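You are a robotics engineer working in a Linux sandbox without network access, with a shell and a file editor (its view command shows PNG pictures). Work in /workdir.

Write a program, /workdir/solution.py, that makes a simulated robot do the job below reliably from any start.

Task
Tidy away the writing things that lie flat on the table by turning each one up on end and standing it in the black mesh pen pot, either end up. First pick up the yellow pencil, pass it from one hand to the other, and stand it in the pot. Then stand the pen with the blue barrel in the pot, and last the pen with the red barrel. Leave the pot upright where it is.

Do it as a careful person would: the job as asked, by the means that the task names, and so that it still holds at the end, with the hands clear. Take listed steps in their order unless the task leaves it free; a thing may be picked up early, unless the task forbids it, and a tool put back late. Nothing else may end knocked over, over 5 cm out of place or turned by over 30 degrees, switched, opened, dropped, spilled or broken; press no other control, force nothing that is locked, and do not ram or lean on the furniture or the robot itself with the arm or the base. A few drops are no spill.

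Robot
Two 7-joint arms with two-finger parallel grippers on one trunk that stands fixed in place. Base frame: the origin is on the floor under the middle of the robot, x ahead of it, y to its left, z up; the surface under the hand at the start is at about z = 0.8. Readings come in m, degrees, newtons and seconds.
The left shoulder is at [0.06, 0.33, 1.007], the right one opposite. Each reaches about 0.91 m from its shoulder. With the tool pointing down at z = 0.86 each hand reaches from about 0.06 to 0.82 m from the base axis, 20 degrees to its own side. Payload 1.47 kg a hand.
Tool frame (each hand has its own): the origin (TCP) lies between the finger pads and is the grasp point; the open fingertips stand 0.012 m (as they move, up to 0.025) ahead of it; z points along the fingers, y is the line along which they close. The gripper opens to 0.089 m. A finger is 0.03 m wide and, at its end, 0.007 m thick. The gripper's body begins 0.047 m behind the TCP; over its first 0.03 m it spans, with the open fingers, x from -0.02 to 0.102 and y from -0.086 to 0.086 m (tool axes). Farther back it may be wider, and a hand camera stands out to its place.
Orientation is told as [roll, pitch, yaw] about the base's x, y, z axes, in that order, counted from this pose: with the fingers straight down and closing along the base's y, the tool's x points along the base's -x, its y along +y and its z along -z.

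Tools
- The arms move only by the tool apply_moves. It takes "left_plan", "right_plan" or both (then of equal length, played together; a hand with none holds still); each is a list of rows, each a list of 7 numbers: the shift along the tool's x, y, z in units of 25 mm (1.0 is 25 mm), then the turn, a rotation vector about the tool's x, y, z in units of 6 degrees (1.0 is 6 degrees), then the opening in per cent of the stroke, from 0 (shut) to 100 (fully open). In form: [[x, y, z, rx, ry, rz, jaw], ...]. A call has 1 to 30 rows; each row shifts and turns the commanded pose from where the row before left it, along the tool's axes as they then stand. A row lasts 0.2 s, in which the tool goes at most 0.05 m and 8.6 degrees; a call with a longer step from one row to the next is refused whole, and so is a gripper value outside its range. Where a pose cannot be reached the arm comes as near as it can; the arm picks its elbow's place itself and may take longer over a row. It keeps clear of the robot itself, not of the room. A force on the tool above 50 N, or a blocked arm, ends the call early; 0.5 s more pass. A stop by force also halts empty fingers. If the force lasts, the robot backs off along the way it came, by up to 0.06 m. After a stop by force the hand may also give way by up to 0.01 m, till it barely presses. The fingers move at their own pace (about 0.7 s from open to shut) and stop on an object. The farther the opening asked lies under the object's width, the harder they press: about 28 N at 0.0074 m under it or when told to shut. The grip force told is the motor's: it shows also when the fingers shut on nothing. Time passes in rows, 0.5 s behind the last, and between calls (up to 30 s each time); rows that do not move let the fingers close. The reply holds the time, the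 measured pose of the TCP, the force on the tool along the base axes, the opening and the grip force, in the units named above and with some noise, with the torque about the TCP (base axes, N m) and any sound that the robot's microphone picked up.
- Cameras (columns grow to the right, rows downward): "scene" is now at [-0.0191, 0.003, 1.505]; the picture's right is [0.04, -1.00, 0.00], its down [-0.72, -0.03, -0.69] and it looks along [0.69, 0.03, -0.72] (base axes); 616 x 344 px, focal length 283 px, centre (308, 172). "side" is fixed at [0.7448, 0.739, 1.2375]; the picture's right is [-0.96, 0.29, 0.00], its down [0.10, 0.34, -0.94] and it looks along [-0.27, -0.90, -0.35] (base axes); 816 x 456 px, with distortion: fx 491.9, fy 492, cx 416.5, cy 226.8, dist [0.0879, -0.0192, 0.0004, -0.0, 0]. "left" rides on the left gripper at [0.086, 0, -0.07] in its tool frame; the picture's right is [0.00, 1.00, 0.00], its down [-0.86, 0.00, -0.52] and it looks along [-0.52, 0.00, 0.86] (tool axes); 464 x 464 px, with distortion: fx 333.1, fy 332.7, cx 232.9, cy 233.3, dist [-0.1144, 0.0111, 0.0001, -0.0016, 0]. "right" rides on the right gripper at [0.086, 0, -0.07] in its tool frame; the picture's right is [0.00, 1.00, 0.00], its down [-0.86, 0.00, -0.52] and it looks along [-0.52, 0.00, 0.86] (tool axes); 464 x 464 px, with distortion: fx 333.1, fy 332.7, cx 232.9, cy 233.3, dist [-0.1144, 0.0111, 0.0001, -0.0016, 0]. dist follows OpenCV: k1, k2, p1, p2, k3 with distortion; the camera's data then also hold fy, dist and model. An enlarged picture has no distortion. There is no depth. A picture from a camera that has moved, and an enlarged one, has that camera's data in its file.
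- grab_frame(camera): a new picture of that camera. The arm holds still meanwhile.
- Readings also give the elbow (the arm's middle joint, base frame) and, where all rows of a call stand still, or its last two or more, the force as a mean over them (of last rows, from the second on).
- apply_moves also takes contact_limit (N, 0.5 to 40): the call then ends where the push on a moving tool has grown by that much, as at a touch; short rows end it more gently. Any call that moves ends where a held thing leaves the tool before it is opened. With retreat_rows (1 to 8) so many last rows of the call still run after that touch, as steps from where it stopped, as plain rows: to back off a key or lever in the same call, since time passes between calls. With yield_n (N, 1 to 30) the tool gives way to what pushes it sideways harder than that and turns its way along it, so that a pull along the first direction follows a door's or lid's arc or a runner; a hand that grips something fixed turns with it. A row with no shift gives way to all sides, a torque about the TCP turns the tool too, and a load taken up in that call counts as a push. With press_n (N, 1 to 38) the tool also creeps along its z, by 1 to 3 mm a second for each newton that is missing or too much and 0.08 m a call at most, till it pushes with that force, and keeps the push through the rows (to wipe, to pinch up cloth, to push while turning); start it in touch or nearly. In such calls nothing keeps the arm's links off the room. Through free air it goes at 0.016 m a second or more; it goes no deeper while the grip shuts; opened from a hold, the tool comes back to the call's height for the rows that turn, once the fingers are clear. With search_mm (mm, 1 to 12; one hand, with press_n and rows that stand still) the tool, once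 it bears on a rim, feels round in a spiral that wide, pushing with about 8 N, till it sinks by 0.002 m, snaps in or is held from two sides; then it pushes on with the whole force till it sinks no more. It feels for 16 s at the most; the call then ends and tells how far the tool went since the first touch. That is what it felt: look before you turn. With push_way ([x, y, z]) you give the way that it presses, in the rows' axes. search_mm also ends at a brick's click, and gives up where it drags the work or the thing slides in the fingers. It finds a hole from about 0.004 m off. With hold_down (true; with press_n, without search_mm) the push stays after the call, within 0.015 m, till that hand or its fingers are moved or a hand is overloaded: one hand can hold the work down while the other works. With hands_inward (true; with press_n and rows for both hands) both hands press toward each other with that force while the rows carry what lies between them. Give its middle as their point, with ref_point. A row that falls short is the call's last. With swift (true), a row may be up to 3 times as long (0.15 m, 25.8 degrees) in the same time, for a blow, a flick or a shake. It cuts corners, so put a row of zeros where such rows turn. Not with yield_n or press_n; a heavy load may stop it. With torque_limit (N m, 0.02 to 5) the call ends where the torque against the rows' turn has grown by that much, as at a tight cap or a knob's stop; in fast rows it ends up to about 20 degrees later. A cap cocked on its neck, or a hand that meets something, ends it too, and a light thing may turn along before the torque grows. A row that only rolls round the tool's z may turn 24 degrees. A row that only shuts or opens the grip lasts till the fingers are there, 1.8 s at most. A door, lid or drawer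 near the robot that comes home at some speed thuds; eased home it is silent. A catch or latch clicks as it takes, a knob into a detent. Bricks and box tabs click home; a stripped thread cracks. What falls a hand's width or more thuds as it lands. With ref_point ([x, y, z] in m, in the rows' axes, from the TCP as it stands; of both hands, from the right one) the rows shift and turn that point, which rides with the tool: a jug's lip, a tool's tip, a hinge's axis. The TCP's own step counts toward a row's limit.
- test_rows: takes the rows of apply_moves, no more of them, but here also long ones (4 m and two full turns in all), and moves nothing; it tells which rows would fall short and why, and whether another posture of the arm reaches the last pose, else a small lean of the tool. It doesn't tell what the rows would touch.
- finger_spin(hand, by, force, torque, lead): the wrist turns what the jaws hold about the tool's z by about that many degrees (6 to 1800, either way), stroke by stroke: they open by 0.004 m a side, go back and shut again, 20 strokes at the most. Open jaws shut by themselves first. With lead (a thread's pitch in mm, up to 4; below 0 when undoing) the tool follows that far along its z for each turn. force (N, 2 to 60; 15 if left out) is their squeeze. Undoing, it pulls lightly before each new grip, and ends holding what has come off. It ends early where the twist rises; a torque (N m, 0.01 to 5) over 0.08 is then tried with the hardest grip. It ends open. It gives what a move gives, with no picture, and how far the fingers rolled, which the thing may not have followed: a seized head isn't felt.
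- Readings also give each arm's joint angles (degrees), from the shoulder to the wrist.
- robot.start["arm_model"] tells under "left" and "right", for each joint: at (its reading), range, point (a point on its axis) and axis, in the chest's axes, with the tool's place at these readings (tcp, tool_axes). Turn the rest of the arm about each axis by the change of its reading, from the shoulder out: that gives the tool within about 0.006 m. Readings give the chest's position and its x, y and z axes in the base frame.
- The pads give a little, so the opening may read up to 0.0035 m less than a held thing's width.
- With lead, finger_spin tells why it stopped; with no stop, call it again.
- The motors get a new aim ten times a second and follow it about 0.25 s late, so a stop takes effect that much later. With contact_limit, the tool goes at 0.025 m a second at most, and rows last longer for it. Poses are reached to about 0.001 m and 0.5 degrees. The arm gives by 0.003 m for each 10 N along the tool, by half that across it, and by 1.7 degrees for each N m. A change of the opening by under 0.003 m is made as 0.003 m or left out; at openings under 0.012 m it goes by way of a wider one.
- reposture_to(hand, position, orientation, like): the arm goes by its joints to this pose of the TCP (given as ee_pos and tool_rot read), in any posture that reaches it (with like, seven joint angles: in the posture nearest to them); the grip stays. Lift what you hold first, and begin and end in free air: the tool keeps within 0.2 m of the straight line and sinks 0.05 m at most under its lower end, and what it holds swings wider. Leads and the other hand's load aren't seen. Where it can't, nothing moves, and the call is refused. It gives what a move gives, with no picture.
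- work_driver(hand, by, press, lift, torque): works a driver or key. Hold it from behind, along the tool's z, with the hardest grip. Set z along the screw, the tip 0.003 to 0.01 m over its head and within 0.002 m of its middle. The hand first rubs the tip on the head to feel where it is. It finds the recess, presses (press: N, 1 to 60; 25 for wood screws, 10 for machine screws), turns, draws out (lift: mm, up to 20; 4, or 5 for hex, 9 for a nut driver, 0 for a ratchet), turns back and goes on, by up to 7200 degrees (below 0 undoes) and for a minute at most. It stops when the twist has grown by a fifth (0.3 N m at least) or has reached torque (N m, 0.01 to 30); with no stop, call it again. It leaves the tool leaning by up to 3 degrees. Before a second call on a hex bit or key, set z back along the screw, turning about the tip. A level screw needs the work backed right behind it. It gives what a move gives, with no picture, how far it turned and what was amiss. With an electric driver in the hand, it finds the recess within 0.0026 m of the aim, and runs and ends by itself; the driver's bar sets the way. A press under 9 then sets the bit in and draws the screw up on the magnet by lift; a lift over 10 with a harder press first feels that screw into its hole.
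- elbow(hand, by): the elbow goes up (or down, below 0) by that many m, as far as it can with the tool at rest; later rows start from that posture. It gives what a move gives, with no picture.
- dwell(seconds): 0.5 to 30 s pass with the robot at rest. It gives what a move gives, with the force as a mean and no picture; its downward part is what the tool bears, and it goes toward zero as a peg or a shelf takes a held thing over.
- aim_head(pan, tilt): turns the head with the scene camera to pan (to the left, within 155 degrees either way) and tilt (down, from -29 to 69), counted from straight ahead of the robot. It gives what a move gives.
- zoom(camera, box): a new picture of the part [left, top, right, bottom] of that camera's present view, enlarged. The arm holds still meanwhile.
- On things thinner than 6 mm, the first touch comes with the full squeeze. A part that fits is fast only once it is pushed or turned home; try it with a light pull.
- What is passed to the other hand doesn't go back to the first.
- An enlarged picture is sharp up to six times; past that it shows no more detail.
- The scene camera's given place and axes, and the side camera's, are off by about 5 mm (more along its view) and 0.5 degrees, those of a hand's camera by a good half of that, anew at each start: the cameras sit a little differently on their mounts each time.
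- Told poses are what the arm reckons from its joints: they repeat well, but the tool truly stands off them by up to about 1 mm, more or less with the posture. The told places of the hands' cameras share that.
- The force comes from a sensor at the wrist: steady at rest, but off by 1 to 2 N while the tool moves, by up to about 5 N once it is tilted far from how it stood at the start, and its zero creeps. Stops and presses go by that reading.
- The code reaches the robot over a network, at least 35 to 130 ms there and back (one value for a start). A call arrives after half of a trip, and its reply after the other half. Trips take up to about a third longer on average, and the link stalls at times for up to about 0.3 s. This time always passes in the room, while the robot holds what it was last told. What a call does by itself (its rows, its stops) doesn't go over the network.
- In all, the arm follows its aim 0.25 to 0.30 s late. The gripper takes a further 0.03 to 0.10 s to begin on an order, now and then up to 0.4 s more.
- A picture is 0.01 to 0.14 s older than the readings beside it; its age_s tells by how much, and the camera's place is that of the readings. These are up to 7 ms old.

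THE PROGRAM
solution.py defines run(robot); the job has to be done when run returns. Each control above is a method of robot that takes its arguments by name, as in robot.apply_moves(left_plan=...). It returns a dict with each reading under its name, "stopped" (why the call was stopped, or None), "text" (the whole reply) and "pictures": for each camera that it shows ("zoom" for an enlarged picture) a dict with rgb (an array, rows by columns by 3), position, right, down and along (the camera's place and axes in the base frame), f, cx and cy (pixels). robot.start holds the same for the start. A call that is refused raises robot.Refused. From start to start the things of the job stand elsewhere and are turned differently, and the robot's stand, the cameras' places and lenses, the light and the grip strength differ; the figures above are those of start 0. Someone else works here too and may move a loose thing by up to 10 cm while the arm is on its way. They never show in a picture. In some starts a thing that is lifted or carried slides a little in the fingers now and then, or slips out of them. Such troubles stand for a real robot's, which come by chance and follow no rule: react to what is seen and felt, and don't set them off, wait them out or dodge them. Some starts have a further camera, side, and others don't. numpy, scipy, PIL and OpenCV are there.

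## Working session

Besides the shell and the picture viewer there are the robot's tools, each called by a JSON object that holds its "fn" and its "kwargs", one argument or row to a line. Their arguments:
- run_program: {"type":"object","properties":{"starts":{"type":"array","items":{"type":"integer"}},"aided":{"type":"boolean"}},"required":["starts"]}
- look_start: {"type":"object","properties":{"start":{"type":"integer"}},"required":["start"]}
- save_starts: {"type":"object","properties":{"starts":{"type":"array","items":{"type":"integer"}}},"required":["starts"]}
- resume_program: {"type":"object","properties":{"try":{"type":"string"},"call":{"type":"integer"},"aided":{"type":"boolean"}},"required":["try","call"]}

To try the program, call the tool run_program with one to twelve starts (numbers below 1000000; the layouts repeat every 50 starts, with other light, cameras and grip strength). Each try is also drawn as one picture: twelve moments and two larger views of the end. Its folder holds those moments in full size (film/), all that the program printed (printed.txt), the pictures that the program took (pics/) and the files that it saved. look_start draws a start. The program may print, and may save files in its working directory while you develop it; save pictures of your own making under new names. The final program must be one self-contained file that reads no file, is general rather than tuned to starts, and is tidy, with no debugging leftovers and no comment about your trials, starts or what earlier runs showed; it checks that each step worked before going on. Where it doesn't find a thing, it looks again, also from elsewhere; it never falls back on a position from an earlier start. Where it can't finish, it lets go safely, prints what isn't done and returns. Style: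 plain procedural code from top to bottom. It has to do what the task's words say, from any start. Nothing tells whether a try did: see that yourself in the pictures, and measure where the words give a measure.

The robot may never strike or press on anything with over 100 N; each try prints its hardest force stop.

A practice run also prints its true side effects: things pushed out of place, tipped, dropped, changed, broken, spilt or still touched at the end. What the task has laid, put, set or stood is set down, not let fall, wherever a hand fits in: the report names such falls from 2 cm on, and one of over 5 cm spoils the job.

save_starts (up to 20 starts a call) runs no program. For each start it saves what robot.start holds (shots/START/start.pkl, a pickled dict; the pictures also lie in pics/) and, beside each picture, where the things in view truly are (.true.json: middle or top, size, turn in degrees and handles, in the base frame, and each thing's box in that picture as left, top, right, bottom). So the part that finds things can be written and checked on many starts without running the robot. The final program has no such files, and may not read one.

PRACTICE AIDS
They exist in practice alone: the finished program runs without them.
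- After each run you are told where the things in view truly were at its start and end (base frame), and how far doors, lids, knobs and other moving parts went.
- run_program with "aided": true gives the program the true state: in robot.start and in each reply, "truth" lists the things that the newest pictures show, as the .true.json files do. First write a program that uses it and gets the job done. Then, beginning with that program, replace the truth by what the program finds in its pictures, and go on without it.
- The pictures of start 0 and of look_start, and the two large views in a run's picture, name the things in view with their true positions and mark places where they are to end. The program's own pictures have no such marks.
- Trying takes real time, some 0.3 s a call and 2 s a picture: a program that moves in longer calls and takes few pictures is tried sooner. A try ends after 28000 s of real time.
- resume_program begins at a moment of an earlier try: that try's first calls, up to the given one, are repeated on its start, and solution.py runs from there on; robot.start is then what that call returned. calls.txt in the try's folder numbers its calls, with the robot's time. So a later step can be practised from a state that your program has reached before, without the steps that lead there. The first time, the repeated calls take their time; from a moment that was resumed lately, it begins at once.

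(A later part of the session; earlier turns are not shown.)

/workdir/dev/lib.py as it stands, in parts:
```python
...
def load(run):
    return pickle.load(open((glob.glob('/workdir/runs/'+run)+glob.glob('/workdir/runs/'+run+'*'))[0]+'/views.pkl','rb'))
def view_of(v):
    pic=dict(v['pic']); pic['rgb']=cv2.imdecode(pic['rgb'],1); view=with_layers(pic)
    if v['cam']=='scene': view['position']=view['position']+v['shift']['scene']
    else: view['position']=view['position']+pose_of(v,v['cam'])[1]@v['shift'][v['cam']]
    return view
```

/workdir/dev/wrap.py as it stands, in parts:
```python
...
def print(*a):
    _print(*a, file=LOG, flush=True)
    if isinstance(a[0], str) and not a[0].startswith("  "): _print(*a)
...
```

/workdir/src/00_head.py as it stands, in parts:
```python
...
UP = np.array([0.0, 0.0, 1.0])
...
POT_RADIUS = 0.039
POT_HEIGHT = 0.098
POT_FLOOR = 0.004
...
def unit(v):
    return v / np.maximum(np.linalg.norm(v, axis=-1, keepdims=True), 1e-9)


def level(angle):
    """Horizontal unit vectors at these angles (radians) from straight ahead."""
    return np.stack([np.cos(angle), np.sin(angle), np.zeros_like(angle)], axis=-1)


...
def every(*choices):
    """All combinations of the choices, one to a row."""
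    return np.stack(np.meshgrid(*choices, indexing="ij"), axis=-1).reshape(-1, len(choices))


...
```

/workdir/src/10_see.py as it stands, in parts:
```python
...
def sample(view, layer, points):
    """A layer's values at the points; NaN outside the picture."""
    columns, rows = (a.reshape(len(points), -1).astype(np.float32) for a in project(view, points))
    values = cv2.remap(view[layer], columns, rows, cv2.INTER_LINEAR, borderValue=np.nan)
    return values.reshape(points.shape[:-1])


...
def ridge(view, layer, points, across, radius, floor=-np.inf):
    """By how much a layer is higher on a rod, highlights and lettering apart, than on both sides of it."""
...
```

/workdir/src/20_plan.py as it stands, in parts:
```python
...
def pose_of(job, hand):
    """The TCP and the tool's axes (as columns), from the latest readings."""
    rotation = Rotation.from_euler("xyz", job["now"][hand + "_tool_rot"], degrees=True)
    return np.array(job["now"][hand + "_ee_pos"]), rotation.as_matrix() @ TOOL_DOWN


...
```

```bash
cd /workdir && cat src/30_act.py; cat dev/wrap.py dev/build.sh dev/f.sh dev/ed.py
```

```text
# ---------------------------------------------------------------- moving

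def move(job, hand, stations, opening=None, step=0.035, rest=1, **options):
    """Lead a hand straight through (TCP, axes) stations. True if the moves ran to their end."""
    if opening is not None:
        job["opening"][hand] = opening
    jaw = 100 * job["opening"][hand] / STROKE
    tcp, tool = pose_of(job, hand)
    rows = []
    for next_tcp, next_tool in stations:
        twist = Rotation.from_matrix(tool.T @ next_tool).as_rotvec(degrees=True)
        count = int(np.ceil(max(np.linalg.norm(next_tcp - tcp) / step, np.linalg.norm(twist) / 8) - 1e-6))
        for i in range(count):
            axes = tool @ Rotation.from_rotvec(twist * i / count, degrees=True).as_matrix()
            rows.append([*((next_tcp - tcp) @ axes / count / 0.025), *(twist / count / 6), jaw])
        tcp, tool = next_tcp, next_tool
    rows += [[0, 0, 0, 0, 0, 0, jaw]] * rest
    for first in range(0, len(rows), 30):
        job["now"] = job["robot"].apply_moves(**{hand + "_plan": np.array(rows[first:first + 30]).tolist()}, **options)
        if hand in job["held"] and not grips(job, hand, job["held"][hand][0]):
            print(f"The {job['held'].pop(hand)[0]} slipped out of the {hand} hand.")
            return False
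        if job["now"]["stopped"]:
            return False
    return True


def shift(job, hand, by, **options):
    tcp, tool = pose_of(job, hand)
    return move(job, hand, [(tcp + by, tool)], **options)


def set_fingers(job, hand, opening):
    move(job, hand, [], opening, rest=3)


def grips(job, hand, name):
    """Whether the fingers stand about as far apart as the stick is thick."""
    return -0.005 < job["now"][hand + "_gripper_width"] - 2 * STICKS[name]["radius"] < 0.007


def travel(job, hand, tcp, tool, opening=None):
    """Bring a hand to a pose by a way that keeps clear of things. True if it got there."""
    start, start_tool = pose_of(job, hand)
    joints = np.array(job["now"][hand + "_joint angles"])
    (goal,), (goal_strain,) = postures(job, hand, tcp[None], tool[None])
    if not np.isfinite(goal_strain):
        return False
    count = 3 + int(max(np.linalg.norm(tcp - start) / 0.03, np.abs(goal - joints)[4:].max() / 7))
    turning = arm_frames(job, hand, np.linspace(joints, goal, count))[3]
    turning[-1] = tool
    widest = max(opening or 0, job["now"][hand + "_gripper_width"])
    ways = []
    for height, front in every(TABLE_Z + np.array([0, 0.15, 0.22, 0.3, 0.38]), (1.0, 0.68, 0.6, 0.52)):
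        raised = [np.maximum(end, [-1, -1, height]) for end in (start, tcp)]
        drawn = [np.minimum(end, [front, 1, 2]) for end in raised]
        stations = ([(spot, start_tool) for spot in spots_along(start, raised[0], drawn[0])]
                    + list(zip(np.linspace(*drawn, count), turning))[1:]
                    + [(spot, tool) for spot in spots_along(drawn[1], raised[1], tcp)])
        tcps, tools = (np.array(part) for part in zip(*stations))
        strain, room = assess(job, hand, tcps, tools, widest, job["held"].get(hand), in_transit=True)
        cost = (np.exp(-room / 0.012).sum() * 4 + 100 * (room < 0).sum() + np.minimum(strain, 30).max() / 3
                + 2 * np.linalg.norm(np.diff([start, *tcps], axis=0), axis=1).sum())
        ways.append((cost, stations, (height, front, room.min(), strain.max())))
    note("travel", hand, tcp, goal, min(ways, key=lambda way: way[0])[::2])
    if not move(job, hand, min(ways, key=lambda way: way[0])[1], opening):
        return False
    return np.linalg.norm(pose_of(job, hand)[0] - tcp) < 0.015 and turn_needed(job, hand, tool) < 4


def spots_along(*corners):
    """Points about 3 cm apart along a line with corners, without its first."""
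    return [spot for a, b in zip(corners, corners[1:])
            for spot in np.linspace(a, b, 1 + int(np.ceil(np.linalg.norm(b - a) / 0.03)))[1:]]


def park(job, hand):
    """Bring an empty hand high to its own side, out of the other's way and of the head's view."""
    home = np.array([0.38, SIDE[hand] * 0.5, TABLE_Z + 0.35])
    if np.linalg.norm(pose_of(job, hand)[0] - home) > 0.05:
        tools = stick_frames(level(np.radians(np.arange(0, 360, 15))), -UP)
        joints, strain = postures(job, hand, np.tile(home, (len(tools), 1)), tools)
        spin = np.abs(joints[:, 6] - job["now"][hand + "_joint angles"][6])
        travel(job, hand, home, tools[np.argmin(strain + spin / 60)])


def feel_down(job, hand, tcp, tool, way_out=UP):
    """Lower the fingertips till they touch the table at this pose. False if they meet something else."""
    for height, step in ((0.014, 0.005), (0.003, 0.002), (-0.006, 0.001)):
        if not move(job, hand, [(tcp + height * way_out, tool)], step=step, contact_limit=3):
            break
    note("touch", pose_of(job, hand)[0] - tcp)
    return pose_of(job, hand)[0][2] - tcp[2] < 0.003


# ---------------------------------------------------------------- looking

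def hand_view(job, hand):
    rows, columns = job["robot"].start["pictures"][hand]["rgb"].shape[:2]
    view = with_layers(job["robot"].zoom(camera=hand, box=[0, 0, columns, rows])["pictures"]["zoom"])
    view["position"] = view["position"] + pose_of(job, hand)[1] @ job["shift"][hand]
    return view


def scene_view(job, target, half_width):
    """An enlarged picture from the head that shows so much to each side of a point."""
    scene = job["scene"]
    size = np.array(scene["rgb"].shape[1::-1])
    half = size * min(0.5, half_width * scene["f"] / ((target - scene["position"]) @ scene["along"]) / size[0])
    centre = np.clip(project(scene, target - job["shift"]["scene"]), half, size - half)
    box = [int(edge) for edge in (*(centre - half), *(centre + half))]
    view = with_layers(job["robot"].zoom(camera="scene", box=box)["pictures"]["zoom"])
    view["position"] = view["position"] + job["shift"]["scene"]
    return view


def close_view(job, target, hands=tuple(SIDE)):
    """A picture from above a point, by the hand that gets there best."""
    plan = cheapest([plan_view(job, hand, target) for hand in hands])
    park(job, OTHER[plan["hand"]])
    travel(job, plan["hand"], plan["tcp"], plan["tool"], STROKE)
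    return hand_view(job, plan["hand"])


def table_views(job):
    """Pictures of the table, one by one: from the head, again with the arms aside, then from the hands."""
    for arms_aside in (False, True):
        if arms_aside:
            park(job, "left")
            park(job, "right")
        for x, y in itertools.product((0.68, 0.42), (0.0, 0.28, -0.28)):
            yield scene_view(job, np.array([x, y, TABLE_Z]), 0.32)
    for hand in ("right", "left"):
        for x, y in ((0.5, 0.05), (0.72, 0.05), (0.72, 0.35), (0.5, 0.35)):
            yield close_view(job, np.array([x, SIDE[hand] * y, TABLE_Z + 0.05]), [hand])


def calibrate(job, hand):
    """Find where the hand's camera truly sits, unless an earlier picture showed the fingers better."""
    shift_found, clearness = camera_shift(hand_view(job, hand), *pose_of(job, hand))
    if clearness > job["clearness"][hand]:
        job["shift"][hand], job["clearness"][hand] = job["shift"][hand] + shift_found, clearness


def look_at_lid(job):
    lid = find_lid(scene_view(job, np.array([0.8, 0.0, TABLE_Z + 0.1]), 0.55))
    note("lid", lid)
    job["boxes"] = DESK_ENDS + ([] if lid is None else [lid])


def survey(job):
    """Find the pot and the lid, and line the three cameras up with the arms."""
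    job["now"] = job["robot"].aim_head(pan=5, tilt=48)
    job["scene"] = job["robot"].grab_frame(camera="scene")["pictures"]["scene"]
    for hand in SIDE:
        calibrate(job, hand)
        park(job, hand)
        calibrate(job, hand)
    look_at_lid(job)
    for view in table_views(job):
        pot = find_pot(view)
        if pot is None:
            continue
        job["pot"] = pot
        pot = find_pot(close_view(job, pot + POT_HEIGHT / 2 * UP), pot, 0.12)
        if pot is None:
            continue
        job["pot"] = pot
        from_head = find_pot(scene_view(job, pot + POT_HEIGHT / 2 * UP, 0.18), pot, 0.05)
        if from_head is not None:
            job["shift"]["scene"] = pot - from_head
            job["boxes"][len(DESK_ENDS):] = [box + pot - from_head for box in job["boxes"][len(DESK_ENDS):]]
        return
    raise RuntimeError("the pen pot was not found")


def look_into_pot(job, hands=tuple(SIDE)):
    """Note what stands in the pot, and how, from an empty hand's camera and from the head.

    Returns the names of the sticks that were seen. One that is hidden by the others stays noted."""
    target = job["pot"] + 0.07 * UP
    views = [close_view(job, target, hands), scene_view(job, target, 0.18)]
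    pot = find_pot(views[0], job["pot"], 0.12)
    if pot is not None:
        job["pot"] = pot
    poses = {name: find_standing(views, name, job["pot"]) for name in job["begun"]}
    poses = {name: pose for name, pose in poses.items() if pose is not None}
    job["standing"].update(poses)
    return list(poses)


def locate(job, name):
    """Find a stick on the table, noting on the way where the others lie; failing that, in the pot."""
    job["lying"].pop(name, None)
    if any(name in note_lying(job, view) for view in table_views(job)):
        return
    if not any(name in look_into_pot(job, [hand]) for hand in SIDE):
        raise RuntimeError(f"the {name} was not found")


def note_lying(job, view):
    """Note the sticks that a picture shows lying beside the pot; return their names."""
    poses = {name: find_lying(view, name) for name in STICKS if name not in job["standing"]}
    poses = {name: pose for name, pose in poses.items() if pose is not None
             and np.linalg.norm(stick_points(name, *pose) - job["pot"], axis=1).min() > POT_RADIUS - 0.003}
    job["lying"].update(poses)
    return list(poses)


def check_hold(job, hand, view):
    """Note how the stick now sits in the hand. False if it cannot be seen there."""
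    held = find_held(view, job["held"][hand], *pose_of(job, hand))
    if held is not None:
        job["held"][hand] = held
    note("hold", hand)
    return held is not None


# ---------------------------------------------------------------- the steps of the job

def choose_pick(job, name, hands, tilt_costs):
    """A grip that serves for the next step; failing that, a way to bring the stick into the open."""
    pose = job["lying"][name]
    plan = cheapest([plan_grasp(job, hand, name, *pose, tilt_costs[hand]) for hand in hands])
    if plan["cost"] > DETOUR_COST:
        any_tilt = dict.fromkeys((-30, -15, 0, 15, 30, 45), 0.0)
        detour = cheapest([plan_grasp(job, hand, name, *pose, any_tilt, anyhow=True) for hand in hands]
                          + [plan_rake(job, hand, name, *pose) for hand in hands])
        if detour["cost"] + DETOUR_COST < plan["cost"]:
            plan = detour
    note("pick", name, plan["hand"], plan["kind"], plan["cost"], plan["dbg"])
    if not np.isfinite(plan["cost"]):
        raise RuntimeError(f"the {name} lies where no hand can get at it")
    return plan


def pick_up(job, name, hands, to_pass):
    """One try at lifting a stick. It may also end with the stick lying in a better place."""
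    tilt_costs = standing_costs(job, hands, name)
    if to_pass:
        tilt_costs = {hand: {tilt: TILTS[tilt] + min(tilt_costs[OTHER[hand]].values()) for tilt in TILTS} for hand in hands}
    plan = choose_pick(job, name, hands, tilt_costs)
    hand = plan["hand"]
    park(job, OTHER[hand])
    for _ in range(4):
        if not travel(job, hand, plan["tcp"] + 0.06 * plan["way_out"], plan["tool"], plan["opening"]):
            return
        view = hand_view(job, hand)
        if name not in note_lying(job, view):
            return
        earlier, plan = plan, choose_pick(job, name, [hand], tilt_costs)
        if np.linalg.norm(plan["tcp"] - earlier["tcp"]) < 0.015 and turn_needed(job, hand, plan["tool"]) < 8:
            break
    else:
        return
    move(job, hand, [(plan["tcp"] + 0.04 * plan["way_out"], plan["tool"])], plan["opening"], step=0.015)
    if not feel_down(job, hand, plan["tcp"], plan["tool"], plan["way_out"]):
        shift(job, hand, 0.06 * plan["way_out"])
        return
    if plan["kind"] == "rake":
        shift(job, hand, 0.0012 * UP)
        shift(job, hand, plan["stroke"], step=0.005, contact_limit=8)
        shift(job, hand, 0.06 * plan["way_out"])
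        return
    shift(job, hand, 0.0006 * UP)
    set_fingers(job, hand, 0)
    if not grips(job, hand, name) or (plan["kind"] == "grip" and not
                                      find_held(hand_view(job, hand), plan["held"], *pose_of(job, hand))):
        set_fingers(job, hand, plan["opening"])
        shift(job, hand, 0.06 * UP)
        return
    job["held"][hand] = plan["held"]
    del job["lying"][name]
    if shift(job, hand, 0.06 * UP, step=0.015) and plan["kind"] == "shift":
        lay_down(job, hand)


def lay_down(job, hand):
    """Lay the held stick on the table, in the open, and let go."""
    tcp, tool = plan_lay(job, hand)
    if travel(job, hand, tcp + 0.05 * UP, tool):
        feel_down(job, hand, tcp, tool)
        job["held"].pop(hand, None)
        set_fingers(job, hand, 0.03)
        shift(job, hand, 0.06 * UP)


def pass_over(job, giver):
    """Pass the held stick to the other hand. True once that hand alone has had it."""
    taker = OTHER[giver]
    name = job["held"][giver][0]
    plan = plan_pass(job, giver, standing_costs(job, [taker], name)[taker]) if check_hold(job, giver, hand_view(job, giver)) else None
    if plan is None or not np.isfinite(plan["cost"]):
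        lay_down(job, giver)
        return False
    note("pass", plan["cost"], plan["dbg"])

    def target():
        tcp, tool = pose_of(job, giver)
        _, middle, way = job["held"][giver]
        middle, way = tcp + tool @ middle, tool @ way
        return middle, way, *taking_pose(name, middle, way, tcp, tool, plan["tilt"])

    if not travel(job, giver, plan["tcp"], plan["tool"]):
        return False
    _, _, tcp, tool = target()
    if not travel(job, taker, tcp - 0.06 * tool[:, 2], tool, TAKE_OPENING):
        return False
    if not check_hold(job, giver, hand_view(job, giver)):
        return False
    middle, way, tcp, tool = target()
    move(job, taker, [(tcp - 0.04 * tool[:, 2], tool)])
    move(job, taker, [(tcp, tool)], step=0.005, contact_limit=5)
    set_fingers(job, taker, 0)
    if not grips(job, taker, name):
        shift(job, taker, -0.06 * tool[:, 2], opening=TAKE_OPENING)
        return False
    job["held"] = {taker: in_tool(name, middle, way, *pose_of(job, taker))}
    set_fingers(job, giver, TAKE_OPENING)
    shift(job, giver, -0.06 * pose_of(job, giver)[1][:, 2])
    passed = grips(job, taker, name)
    park(job, giver)
    return passed


def standing_pose(job, hand, plan):
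    """The pose that puts the held stick, as it now sits in the hand, where the plan has it."""
    tilt, foot = long_part(job["held"][hand])
    tool = plan["frame"] @ turn("y", tilt)
    return job["pot"] + plan["spot"] - tool @ foot, tool


def bring_over_pot(job, hand):
    """Hang the held stick over the pot, till a picture shows both where the plan needs them. The plan, or None."""
    for arrivals in range(6):
        view = hand_view(job, hand)
        if arrivals:
            pot = find_pot(view, job["pot"], 0.12)
            if pot is None:
                return None
            job["pot"] = pot
        if not check_hold(job, hand, view):
            return None
        plan = plan_stand(job, hand, job["held"][hand])
        note("stand", plan["cost"], plan["dbg"])
        if not np.isfinite(plan["cost"]):
            return None
        tcp, tool = standing_pose(job, hand, plan)
        if arrivals and np.linalg.norm(pose_of(job, hand)[0] - tcp - HOVER * UP) < 0.012 and turn_needed(job, hand, tool) < 5:
            return plan
        if not travel(job, hand, tcp + HOVER * UP, tool):
            return None
    return None


def stand_in_pot(job, hand):
    """Lower the held stick into the pot and let go just over its floor. True if it was let go there."""
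    plan = bring_over_pot(job, hand)
    if plan is None:
        return False
    tcp, tool = standing_pose(job, hand, plan)
    for height, step, limit in ((HOVER, 0.005, 4), (0.02, 0.005, 3), (0, 0.0015, 2)):
        if not move(job, hand, [(tcp + height * UP, tool)], step=step, contact_limit=limit):
            break
    if (hand not in job["held"] or pose_of(job, hand)[0][2] > tcp[2] + 0.01
            or find_pot(hand_view(job, hand), job["pot"], 0.01) is None):
        job["blocked"].append(plan["spot"])
        move(job, hand, [(tcp + HOVER * UP, tool)], step=0.01)
        return False
    note("release", hand)
    del job["held"][hand]
    set_fingers(job, hand, LET_GO)
    shift(job, hand, 0.012 * UP - 0.015 * tool[:, 2], step=0.005)
    shift(job, hand, 0.06 * UP - 0.04 * tool[:, 2], step=0.02)
    return True


def put_away(job, name, to_pass):
    """Work on one stick, from whatever state it is in, till it is seen standing in the pot."""
    hands = list(SIDE)
    job["begun"].append(name)
    job["blocked"] = []
    setbacks = 0
    for _ in range(24):
        job["held"] = {hand: held for hand, held in job["held"].items() if grips(job, hand, name)}
        holder = next(iter(job["held"]), None)
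        if holder is None:
            setbacks = 0
            locate(job, name)
            if name in job["lying"]:
                pick_up(job, name, hands, to_pass)
        elif setbacks == 2:
            lay_down(job, holder)
            if not job["held"]:
                look_into_pot(job)
        elif to_pass:
            if pass_over(job, holder):
                hands, to_pass, setbacks = [OTHER[holder]], False, 0
            else:
                setbacks += 1
        else:
            stand_in_pot(job, holder)
            setbacks += 1
            if not job["held"]:
                look_into_pot(job)
        if name in job["standing"]:
            return
    raise RuntimeError(f"the {name} would not go into the pot")


def run(robot):
    job = {"robot": robot, "now": robot.start, "arms": robot.start["arm_model"],
           "opening": dict.fromkeys(SIDE, STROKE), "clearness": dict.fromkeys(SIDE, 0.45),
           "shift": {camera: np.zeros(3) for camera in (*SIDE, "scene")},
           "pot": np.array([2.0, 0.0, TABLE_Z]), "boxes": list(DESK_ENDS),
           "lying": {}, "standing": {}, "held": {}, "begun": [], "blocked": []}
    note("job", job)
    try:
        survey(job)
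        for name in STICKS:
            put_away(job, name, to_pass=name == "pencil")
    except (RuntimeError, robot.Refused) as trouble:
        print(f"Cannot go on: {trouble}.")
    for hand in list(job["held"]):
        lay_down(job, hand)
    for hand in SIDE:
        park(job, hand)
    left_over = [name for name in STICKS if name not in job["standing"]]
    print("Not in the pot: " + ", ".join(left_over) if left_over else "All three stand in the pot.")

# ======== development wrapper
import pickle, sys, time, traceback
np.set_printoptions(precision=4, suppress=True, linewidth=250)
DEV = {"truth": {}, "views": [], "calls": 0, "tt": {}}
NM = {'pencil': 'pencil', 'blue pen': 'blue ballpoint pen', 'red pen': 'red ballpoint pen'}
def _f(x):
    if isinstance(x, (float, np.floating)): return '%.4g' % round(float(x), 4)
    if isinstance(x, np.ndarray) and x.ndim: return '[' + ' '.join(_f(y) for y in x) + ']'
    if isinstance(x, (tuple, list)): return '(' + ' '.join(_f(y) for y in x) + ')'
    return str(x)
def note(*a):
    if a[0] == "job": DEV["job"] = a[1]; return
    job = DEV["job"]; T = DEV["truth"]; extra = ""
    if a[0] == "lying":
        if a[3] < 0.12: return
        t = T.get(NM[a[1]])
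        if t: extra = "err " + _f(np.array([*((a[2][:2] - t['centre'][:2]) * 1000), (np.degrees(a[2][2]) - t['yaw'] + 180) % 360 - 180]).round(1))
    if a[0] == "pot" and 'pen pot' in T: extra = "err " + _f(((a[1] - T['pen pot']['centre'][:2]) * 1000).round(1))
    if a[0] in ("hold", "release") and a[1] in job["held"]:
        n, m, w = job["held"][a[1]]; p, R = pose_of(job, a[1]); t = T.get(NM[n]); W = R @ w
        extra = f"tilt {long_part(job['held'][a[1]])[0]:.1f} mid {_f((m*1000).round(1))} elev {np.degrees(np.arcsin(W[2])):.1f}"
        if t: extra += f" TRUE mid {_f((((t['centre'] - p) @ R) * 1000).round(1))} tilt {t.get('tilt')} z {t.get('foot_top_z')}"
    if a[0] == "standing" and NM[a[1]] in T: extra = str({k: T[NM[a[1]]].get(k) for k in ('centre', 'yaw', 'tilt')})
    print("  #", *[_f(x) for x in a], extra)
class Spy:
    def __init__(s, r): s.r = r; s.start = r.start; s.Refused = r.Refused; s.see(r.start)
    def see(s, out):
        for t in out.get("truth") or []:
            old = DEV["truth"].get(t["name"]); DEV["truth"][t["name"]] = t
            if old and t["name"] in (*NM.values(), "pen pot") and old["centre"][2] < 0.86 and t["centre"][2] < 0.86 and np.linalg.norm(np.subtract(old["centre"], t["centre"])[:2]) > 0.008:
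                print("  ! moved", t["name"], old["centre"], old.get("yaw"), "->", t["centre"], t.get("yaw"))
    def __getattr__(s, k):
        def call(**kw):
            out = getattr(s.r, k)(**kw); DEV["calls"] += 1; s.see(out)
            who = [f.name for f in traceback.extract_stack()[:-1]][-4:]
            if k == "apply_moves":
                h = "left" if "left_plan" in kw else "right"; ex = ""
                held = DEV["job"]["held"].get(h)
                if held and NM[held[0]] in [t["name"] for t in out.get("truth") or []]:
                    p, R = pose_of({"now": out}, h); ex = "inhand " + _f((((DEV["truth"][NM[held[0]]]['centre'] - p) @ R) * 1000).round(0))
                print(DEV["calls"], out["t"], h[0], len(kw[h + "_plan"]), ">".join(w for w in who if w not in ("move", "put_away", "_run", "run")), out[h + "_ee_pos"], "w", out[h + "_gripper_width"], "F", out[h + "_contact_force"], "q", [round(x) for x in out[h + "_joint angles"]], ex, (out["stopped"] or "").replace("the force on the tool changed by as much as was asked", "TOUCH").split("; the commanded")[0][:150], [(a, b) for a, b in out.items() if "sound" in a or "short" in a or "heard" in a] or "")
            if k == "zoom":
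                job = DEV["job"]; pic = dict(out["pictures"]["zoom"]); pic["rgb"] = cv2.imencode(".png", pic["rgb"])[1]
                DEV["views"].append(dict(call=DEV["calls"], cam=kw["camera"], who=who, pic=pic, truth=dict(DEV["truth"]), seen=[t["name"] for t in out.get("truth") or []], now={a: b for a, b in job["now"].items() if a not in ("pictures", "truth")},
                    **{a: pickle.loads(pickle.dumps(job[a])) for a in ("shift", "held", "pot", "lying", "standing")}))
                print(DEV["calls"], "zoom", kw["camera"], "view", len(DEV["views"]) - 1, ">".join(who[-3:-1]))
            return out
        return call
_run = run
_print = print
LOG = open("log.txt", "w") if __name__ != "lib" else None
def print(*a):
    _print(*a, file=LOG, flush=True)
    if isinstance(a[0], str) and not a[0].startswith("  "): _print(*a)
def run(robot):
    try: _run(Spy(robot))
    except Exception: print(" ".join(l.strip() for l in traceback.format_exc().splitlines()[-7:] if "^^" not in l))
    pickle.dump(DEV["views"], open("views.pkl", "wb"))
cd /workdir; cat src/*.py dev/wrap.py > solution.py; python3 -m py_compile solution.py
L () 
{ 
    grep -v "# travel" runs/$1/log.txt | awk -v a=$2 -v b=$3 '/^[0-9]+ /{n=$1} n>=a&&n<=b' | cut -c1-${4:-230}
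}
def sub(s,a,b,new):
    i=s.index(a); j=s.index(b,i+1) if b else len(s); return s[:i]+new+s[j:]
def rep(s,a,b):
    assert s.count(a)==1,(s.count(a),a); return s.replace(a,b)
```

```bash
cd /workdir && cat dev/views.py dev/lib.py dev/t_held.py dev/brief.py; . dev/f.sh; grep -n "view 39" runs/010_start4/log.txt; grep -A1 "bring_over_pot>hand_view\|stand_in_pot>hand_view" runs/0{08,09,10}*/log.txt | grep "# pot" | awk '{print $1,$6,$8,$9}' | sed 's/runs\///;s/\/log.txt-//' | paste - - - - | head -40
```

```text
import pickle,sys,cv2,numpy as np,glob
ims=[]
for a in sys.argv[1:]:
    run,*ids=a.split(':'); d=glob.glob('runs/'+run+'*')[0] if not glob.glob('runs/'+run) else 'runs/'+run
    V=pickle.load(open(d+'/views.pkl','rb'))
    for i in map(int,ids):
        im=cv2.imdecode(V[i]['pic']['rgb'],1); k=344/im.shape[0]; im=cv2.resize(im,None,fx=k,fy=k,interpolation=cv2.INTER_AREA)
        cv2.putText(im,f"{run[-7:]} {i} {V[i]['cam']}",(5,20),0,0.6,(255,255,0),2); ims.append(im)
rows=[[]]
for im in ims:
    if sum(i.shape[1] for i in rows[-1])+im.shape[1]>1400: rows.append([])
    rows[-1].append(im)
rows=[np.hstack(r) for r in rows]; W=max(r.shape[1] for r in rows)
cv2.imwrite('dev/g.png',np.vstack([np.pad(r,((0,0),(0,W-r.shape[1]),(0,0))) for r in rows])[...,::-1])
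import glob, pickle, sys, cv2, numpy as np
np.set_printoptions(precision=4, suppress=True, linewidth=250)
NOTES=[]
def note(*a): NOTES.append(a)
exec(''.join(open(f).read() for f in sorted(glob.glob('/workdir/src/*.py'))))
NM = {'pencil': 'pencil', 'blue pen': 'blue ballpoint pen', 'red pen': 'red ballpoint pen'}
def load(run):
    return pickle.load(open((glob.glob('/workdir/runs/'+run)+glob.glob('/workdir/runs/'+run+'*'))[0]+'/views.pkl','rb'))
def view_of(v):
    pic=dict(v['pic']); pic['rgb']=cv2.imdecode(pic['rgb'],1); view=with_layers(pic)
    if v['cam']=='scene': view['position']=view['position']+v['shift']['scene']
    else: view['position']=view['position']+pose_of(v,v['cam'])[1]@v['shift'][v['cam']]
    return view
import sys; sys.path.insert(0,'dev')
from lib import *
import time
for run in sys.argv[1:]:
  V=load(run)
  for i,v in enumerate(V):
    h=v['cam']
    if h not in v['held']: continue
    view=view_of(v); tcp,tool=pose_of(v,h); name,m,w=v['held'][h]
    t=v['truth'][NM[name]]; NOTES.clear(); t0=time.time()
    r=find_held(view,v['held'][h],tcp,tool)
    tm=(t['centre']-tcp)@tool
    print(run,i,name,'prior err',((m-tm)*1000).round(1),'err',None if r is None else ((r[1]-tm)*1000).round(1),[np.round(x,4) if not isinstance(x,str) else x for x in NOTES[-1][2:]].__repr__().replace('np.float64','').replace('array',''),round(time.time()-t0,2))
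import sys,glob,re
# short account of each try
for d in [d for p in sys.argv[1:] for d in sorted(glob.glob('runs/'+p+'*'))]:
    out=[]; 
    for l in open(d+'/log.txt'):
        l=l.rstrip()
        if m:=re.match(r'  # pick (.*?) (left|right) (\w+) (\S+) (.*)',l): s=f"{m[1][0].upper()}:{m[3]}{m[2][0].upper()}{float(m[4]):.0f}"
        elif m:=re.match(r'  # pass (\S+)',l): s=f"pass{float(m[1]):.0f}"
        elif m:=re.match(r'  # stand (\S+)',l): s=f"st{float(m[1]):.0f}"
        elif m:=re.match(r'  # release .*z \[(\S+),',l): s=f"rel{(float(m[1])-.8)*1000:.0f}"
        elif m:=re.match(r'  # hold .* mid \[(.*?)\].*TRUE mid \[(.*?)\]',l):
            e=max(abs(float(a)-float(b)) for a,b in zip(m[1].split(),m[2].split())); s=f"HOLDERR{e:.0f}" if e>4 else None
        elif m:=re.match(r'  # held .*swing (\S+) slide (\S+)',l): s=f"SLID({m[1]},{float(m[2])*1000:.0f})" if abs(float(m[1]))>3 or abs(float(m[2]))>0.004 else None
        elif l.startswith('  ! moved'): s='MOVED:'+l.split()[2]+l.split()[3][:3]
        elif m:=re.match(r'(\d+) \S+ [lr] \d+ (\S+).*',l):
            s=None
            if 'lay_down>set_f' in l: s='LAY'
            elif 'stopped' in l and 'feel_down' not in l: s=f"STOP{m[1]}:{m[2]}:"+l.split('):')[-1].strip()[:30]
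            elif "[('" in l: s=m[1]+l[l.index("[('"):][:80]
            elif 'table_views>close' in l: s='search'
        elif re.match(r'\d+ zoom|  #',l): s=None
        else: s='|'+l[:200]
        if s: out.append(s)
    print(d[5:],' '.join(out))
228:122 zoom left view 39 put_away>stand_in_pot
```

```bash
cd /workdir && . dev/f.sh; L 010_start4 112 126 200; python3 dev/views.py 010_start4:38:39:40
```

```text
112 214.8 l 3 pick_up>set_fingers [0.6294, -0.1705, 0.8305] w 0.0125 F [0.6, 0.4, -0.3] q [32, 57, 27, 66, -65, 53, 86]   
113 zoom left view 36 put_away>pick_up
  # held blue pen full 0.8717 ends [0 0] swing 0 slide 0 skew -0.005 misfit 0 
114 216.5 l 5 pick_up>shift [0.6292, -0.1705, 0.8904] w 0.0125 F [0.6, 0.4, -0.5] q [32, 53, 28, 65, -62, 57, 81] inhand [30 -1 52]  
115 zoom left view 37 stand_in_pot>bring_over_pot
  # held blue pen full 0.8846 ends [0.0005 0.0005] swing 0 slide 0.0005 skew 0 misfit 0 
  # hold left tilt 35.0 mid [29.2 0 49.9] elev -0.1 TRUE mid [29.8 -1.5 51.8] tilt 0 z [0.86, 0.87]
  # stand 6.74 (30 240 4 3 0.0098) 
116 223.9 l 30 stand_in_pot>bring_over_pot>travel [0.5191, -0.0726, 1.0269] w 0.0125 F [0.8, 0.7, -0.8] q [31, 28, 38, 89, -72, 88, -51] inhand [30 -1 51]  
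117 226.8 l 11 stand_in_pot>bring_over_pot>travel [0.6999, -0.0591, 1.0355] w 0.0125 F [0.7, 1.2, -0.9] q [32, 52, 31, 52, -83, 84, -86] inhand [30 -0 51]  
118 zoom left view 38 stand_in_pot>bring_over_pot
  # pot [0.716 -0.0607] 0.3416 err [1 -1.7]
  # held blue pen full 1 ends [0 -0.0005] swing 0 slide -0.0005 skew 0 misfit 0.0002 
  # hold left tilt 35.0 mid [28.8 0 49.6] elev -86.3 TRUE mid [30.1 -0.4 51.1] tilt 93 z [0.918, 1.048]
  # stand 5.981 (30 240 4 3 0.0086) 
119 228.6 l 2 stand_in_pot [0.7019, -0.0608, 1.0352] w 0.0125 F [1.0, 1.0, -0.8] q [32, 52, 31, 51, -83, 83, -87] inhand [29 -1 52]  
120 233.2 l 20 stand_in_pot [0.7016, -0.0588, 0.9438] w 0.0125 F [1.1, 0.9, -0.7] q [31, 55, 28, 60, -84, 78, -77] inhand [30 -0 51]  
121 237.0 l 16 stand_in_pot [0.704, -0.0614, 0.9219] w 0.0125 F [0.9, 1.0, -0.8] q [31, 57, 28, 59, -85, 77, -75] inhand [31 -1 51]  
122 zoom left view 39 put_away>stand_in_pot
  # pot [0.7275 -0.054] 0.2679 err [12.5 5]
  # release left tilt 35.0 mid [28.8 0 49.6] elev -86.4 TRUE mid [30.6 -0.6 51] tilt 93 z [0.804, 0.934]
123 238.6 l 3 stand_in_pot>set_fingers [0.704, -0.0614, 0.922] w 0.02 F [0.9, 1.0, -0.7] q [31, 57, 28, 59, -85, 77, -75]   
124 240.4 l 6 stand_in_pot>shift [0.6926, -0.0675, 0.9414] w 0.02 F [0.9, 1.1, -0.8] q [32, 55, 28, 60, -84, 79, -76]   
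125 242.2 l 6 stand_in_pot>shift [0.6642, -0.085, 1.023] w 0.02 F [0.9, 1.0, -0.9] q [34, 50, 32, 57, -83, 86, -82]   
126 248.3 l 26 look_into_pot>close_view>travel [0.6611, -0.0149, 1.0457] w 0.0888 F [0.4, -0.1, 0.1] q [-13, 32, 55, 86, -30, 46, 6]   
```

View /workdir/dev/g.png

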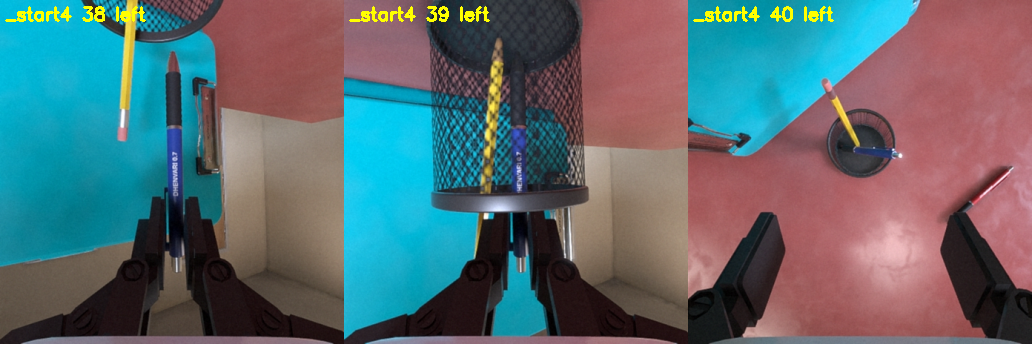

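```bash
cd /workdir && cat > dev/t_pot.py <<'EOF'
import sys; sys.path.insert(0,'dev')
from lib import *
import collections
def parts(view, feet, RH=0.006, RT=0.003):
    spokes = level(np.linspace(0, 2 * np.pi, 32, endpoint=False))
    rim = feet[:, None] + POT_RADIUS * spokes + (POT_HEIGHT - RH/2) * UP
    across = unit(np.cross(np.cross(UP, spokes), rim - view["position"]))
    across = across * (1 + 0.6*np.abs(across[...,2:]))
    rim_seen = np.clip(ridge(view, "black", rim, across, 0.0017), -0.1, 0.6)
    floor_seen = np.clip(sample(view, "black", feet[:, None] + (POT_RADIUS - 0.005) * spokes + POT_FLOOR * UP)
                         - sample(view, "black", feet[:, None] + (POT_RADIUS + 0.008) * spokes + POT_FLOOR * UP), -0.3, 0.5)
    return rim_seen, floor_seen
def new(view, feet):
    r,f=parts(view,feet)
    seen=np.hstack([1.5*r,0.7*f])
    return 2*np.nansum(seen,axis=1)/np.maximum(np.isfinite(seen).sum(axis=1),32)
res=collections.defaultdict(list)
for d in sorted(glob.glob('runs/00[6-9]*')+glob.glob('runs/01*')):
    try: V=load(d[5:])
    except Exception: continue
    for i,v in enumerate(V):
        w=v['who']; h=v['cam']
        if 'pen pot' not in v['truth']: continue
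        t=np.array([*v['truth']['pen pot']['centre'][:2],.8])
        if h=='scene': continue
        tcp,tool=pose_of(v,h)
        if w[-3]=='stand_in_pot': k='low'
        elif w[-3]=='bring_over_pot' and np.linalg.norm((tcp-t)[:2])<0.08 and tcp[2]>1: k='hover'
        elif w[-3]=='close_view' and w[-4] in('survey','look_into_pot'): k='close'
        else: continue
        view=view_of(v)
        span=np.arange(-0.12,0.121,0.003); G=t+every(span,span,[0]); dist=np.linalg.norm(G-t,axis=1)
        row=[]
        for f in (pot_likeness,new):
            s=f(view,G); b=np.where(dist<0.008,s,-9).argmax(); row+= [s[b], s[dist>0.025].max(), 1000*dist[b]]
        row.append(np.isfinite(parts(view,t[None])[0]).mean())
        res[k].append((row,d[5:],i))
for k,r in res.items():
    a=np.array([x[0] for x in r]); print(k,len(a)); print(' min',a.min(0).round(2),'\n med',np.median(a,0).round(2),'\n max',a.max(0).round(2))
    for x in sorted(r,key=lambda x:x[0][3]-x[0][4])[:4]: print('   ',np.round(x[0],2),x[1:])
EOF
python3 dev/t_pot.py
```

```text
low 42
 min [0.   0.01 0.   0.   0.02 0.   0.  ] 
 med [0.22 0.15 0.   0.45 0.25 1.5  0.28] 
 max [0.5  0.24 6.71 1.1  0.36 6.71 0.72]
    [0.   0.09 6.71 0.   0.19 6.71 0.  ] ('010_start4', 19)
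    [0.   0.09 6.71 0.   0.19 6.71 0.  ] ('010_start9', 39)
    [0.   0.07 6.71 0.   0.14 6.71 0.  ] ('010_start9', 63)
    [0.   0.06 6.71 0.   0.13 6.71 0.  ] ('010_start8', 13)
```

```bash
cd /workdir && sed -i "s/w\[-3\]/w[-2]/g; s/w\[-4\]/w[-3]/g" dev/t_pot.py && python3 dev/t_pot.py
```

```text
close 59
 min [0.31 0.15 0.   0.34 0.14 0.   1.  ] 
 med [0.75 0.19 0.   0.75 0.2  0.   1.  ] 
 max [1.03 0.3  4.24 1.14 0.3  6.   1.  ]
    [0.38 0.23 0.   0.39 0.23 0.   1.  ] ('010_start9', 87)
    [0.31 0.15 0.   0.34 0.14 0.   1.  ] ('010_start9', 26)
    [0.31 0.15 0.   0.36 0.15 0.   1.  ] ('010_start9', 73)
    [0.43 0.19 3.   0.41 0.18 3.   1.  ] ('010_start20', 71)
low 96
 min [0.   0.01 0.   0.   0.01 0.   0.  ] 
 med [0.33 0.17 3.   0.51 0.22 4.24 0.38] 
 max [0.83 0.36 6.71 1.25 0.47 6.71 1.  ]
    [0.   0.17 6.71 0.   0.26 6.71 0.  ] ('008_start6', 37)
    [0.   0.11 6.71 0.   0.22 6.71 0.  ] ('007_start0', 44)
    [0.   0.11 6.71 0.   0.22 6.71 0.  ] ('008_start5', 12)
    [0.   0.1  6.71 0.   0.19 6.71 0.  ] ('007_start0', 35)
hover 26
 min [0.18 0.14 0.   0.33 0.19 0.   0.22] 
 med [0.28 0.18 0.   0.51 0.26 0.   0.34] 
 max [0.5  0.22 3.   1.1  0.36 4.24 0.72]
    [0.22 0.16 0.   0.34 0.31 4.24 0.22] ('010_start9', 72)
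    [0.19 0.16 0.   0.33 0.28 0.   0.22] ('010_start9', 23)
    [0.19 0.15 0.   0.35 0.28 3.   0.22] ('010_start9', 24)
    [0.22 0.15 0.   0.38 0.3  0.   0.25] ('010_start9', 25)
```

```bash
cd /workdir && python3 dev/views.py 010_start9:26:87:72:23 010_start20:71
```

```text
(no output)
```

View /workdir/dev/g.png

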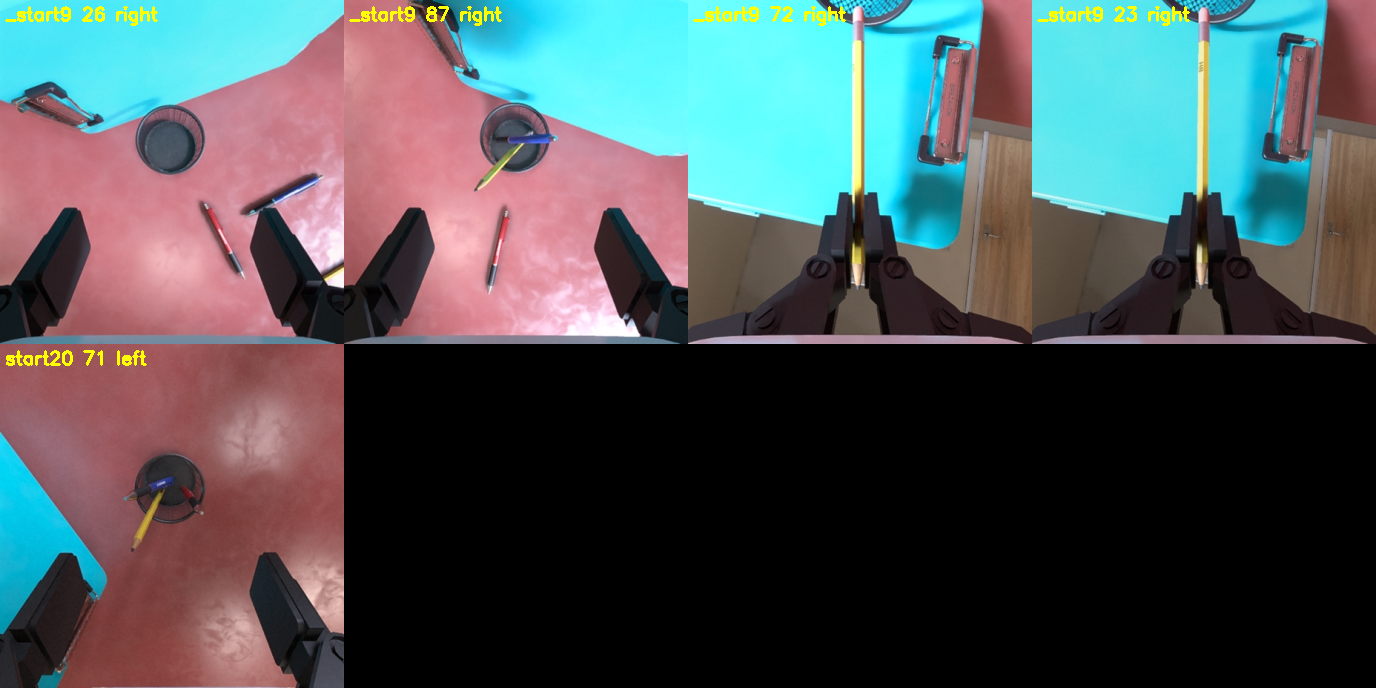

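```bash
cd /workdir && cat > dev/t_pot.py <<'EOF'
import sys; sys.path.insert(0,'dev')
from lib import *
import collections
def variant(mode):
  def f(view, feet):
    spokes = level(np.linspace(0, 2 * np.pi, 32, endpoint=False))
    rim = feet[:, None] + POT_RADIUS * spokes + (POT_HEIGHT - 0.003) * UP
    across = unit(np.cross(np.cross(UP, spokes), rim - view["position"]))
    across = across * (1 + 0.6*np.abs(across[...,2:]))
    L='black'
    if mode==0: rim_seen = 1.5*np.clip(ridge(view, "black", rim, across, 0.0017), -0.1, 0.6)
    else:
        if mode==3: L='grey'
        e=[sample(view,L,rim+s*0.001*across)-sample(view,L,rim+s*0.0035*across) for s in (-1,1)]
        if mode==1: rim_seen=np.tanh(2*np.array(e)).mean(0)
        if mode==2: rim_seen=np.tanh(4*np.array(e)).mean(0)
        if mode==3: rim_seen=np.tanh(4*np.array(e)).mean(0)
    floor_seen = 0.7*np.clip(sample(view, "black", feet[:, None] + (POT_RADIUS - 0.005) * spokes + POT_FLOOR * UP)
                         - sample(view, "black", feet[:, None] + (POT_RADIUS + 0.008) * spokes + POT_FLOOR * UP), -0.3, 0.5)
    seen=np.hstack([rim_seen,floor_seen])
    return 2*np.nansum(seen,axis=1)/np.maximum(np.isfinite(seen).sum(axis=1),40)
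  return f
res=collections.defaultdict(list)
for d in sorted(glob.glob('runs/00[6-9]*')+glob.glob('runs/01*')):
    try: V=load(d[5:])
    except Exception: continue
    for i,v in enumerate(V):
        w=v['who']; h=v['cam']
        if 'pen pot' not in v['truth']: continue
        t=np.array([*v['truth']['pen pot']['centre'][:2],.8])
        span=np.arange(-0.12,0.121,0.003); G=t+every(span,span,[0])
        if h=='scene':
            if 'survey' in w and 'table_views' in w: k='scene'; G=np.vstack([G,every(np.arange(0.3, 0.95, 0.006), np.arange(-0.45, 0.45, 0.006),[.8])])
            else: continue
        else:
          tcp,tool=pose_of(v,h)
          if w[-2]=='stand_in_pot' and np.linalg.norm((tcp-t)[:2])<0.08 and tcp[2]<0.97 and tool[2,0]<-.5: k='low'
          elif w[-2]=='bring_over_pot' and np.linalg.norm((tcp-t)[:2])<0.08 and tcp[2]>1: k='hover'
          elif w[-2]=='close_view' and w[-3] in('survey','look_into_pot'): k='close'
          else: continue
        view=view_of(v); c=cv2.GaussianBlur(view['rgb'].astype(np.float32),(0,0),0.7)+12; view['grey']=2.5*c.min(2)/c.max(2)-0.5*np.log(c.max(2))
        dist=np.linalg.norm(G-t,axis=1)
        row=[]
        for f in map(variant,range(4)):
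            s=f(view,G); b=np.where(dist<(0.008 if k!='scene' else 0.03),s,-9).argmax(); row+= [s[b], s[np.linalg.norm(G-G[b],axis=1)>0.025].max()]
        res[k].append((row,d[5:],i))
for k,r in res.items():
    a=np.array([x[0] for x in r]); print(k,len(a)); print(' min true',a.min(0)[::2].round(2),' med',np.median(a,0)[::2].round(2),' max false',a.max(0)[1::2].round(2))
EOF
python3 dev/t_pot.py
```

```text
scene 19
 min true [0.68 0.93 1.03 1.1 ]  med [0.97 1.13 1.23 1.25]  max false [0.28 0.34 0.41 0.4 ]
close 59
 min true [0.34 0.66 0.74 0.74]  med [0.75 0.97 1.05 1.09]  max false [0.3  0.38 0.46 0.44]
low 12
 min true [0.42 0.61 0.64 0.53]  med [0.8  0.95 0.98 1.02]  max false [0.45 0.59 0.7  0.62]
hover 26
 min true [0.26 0.36 0.4  0.39]  med [0.41 0.48 0.51 0.51]  max false [0.31 0.42 0.51 0.55]
```

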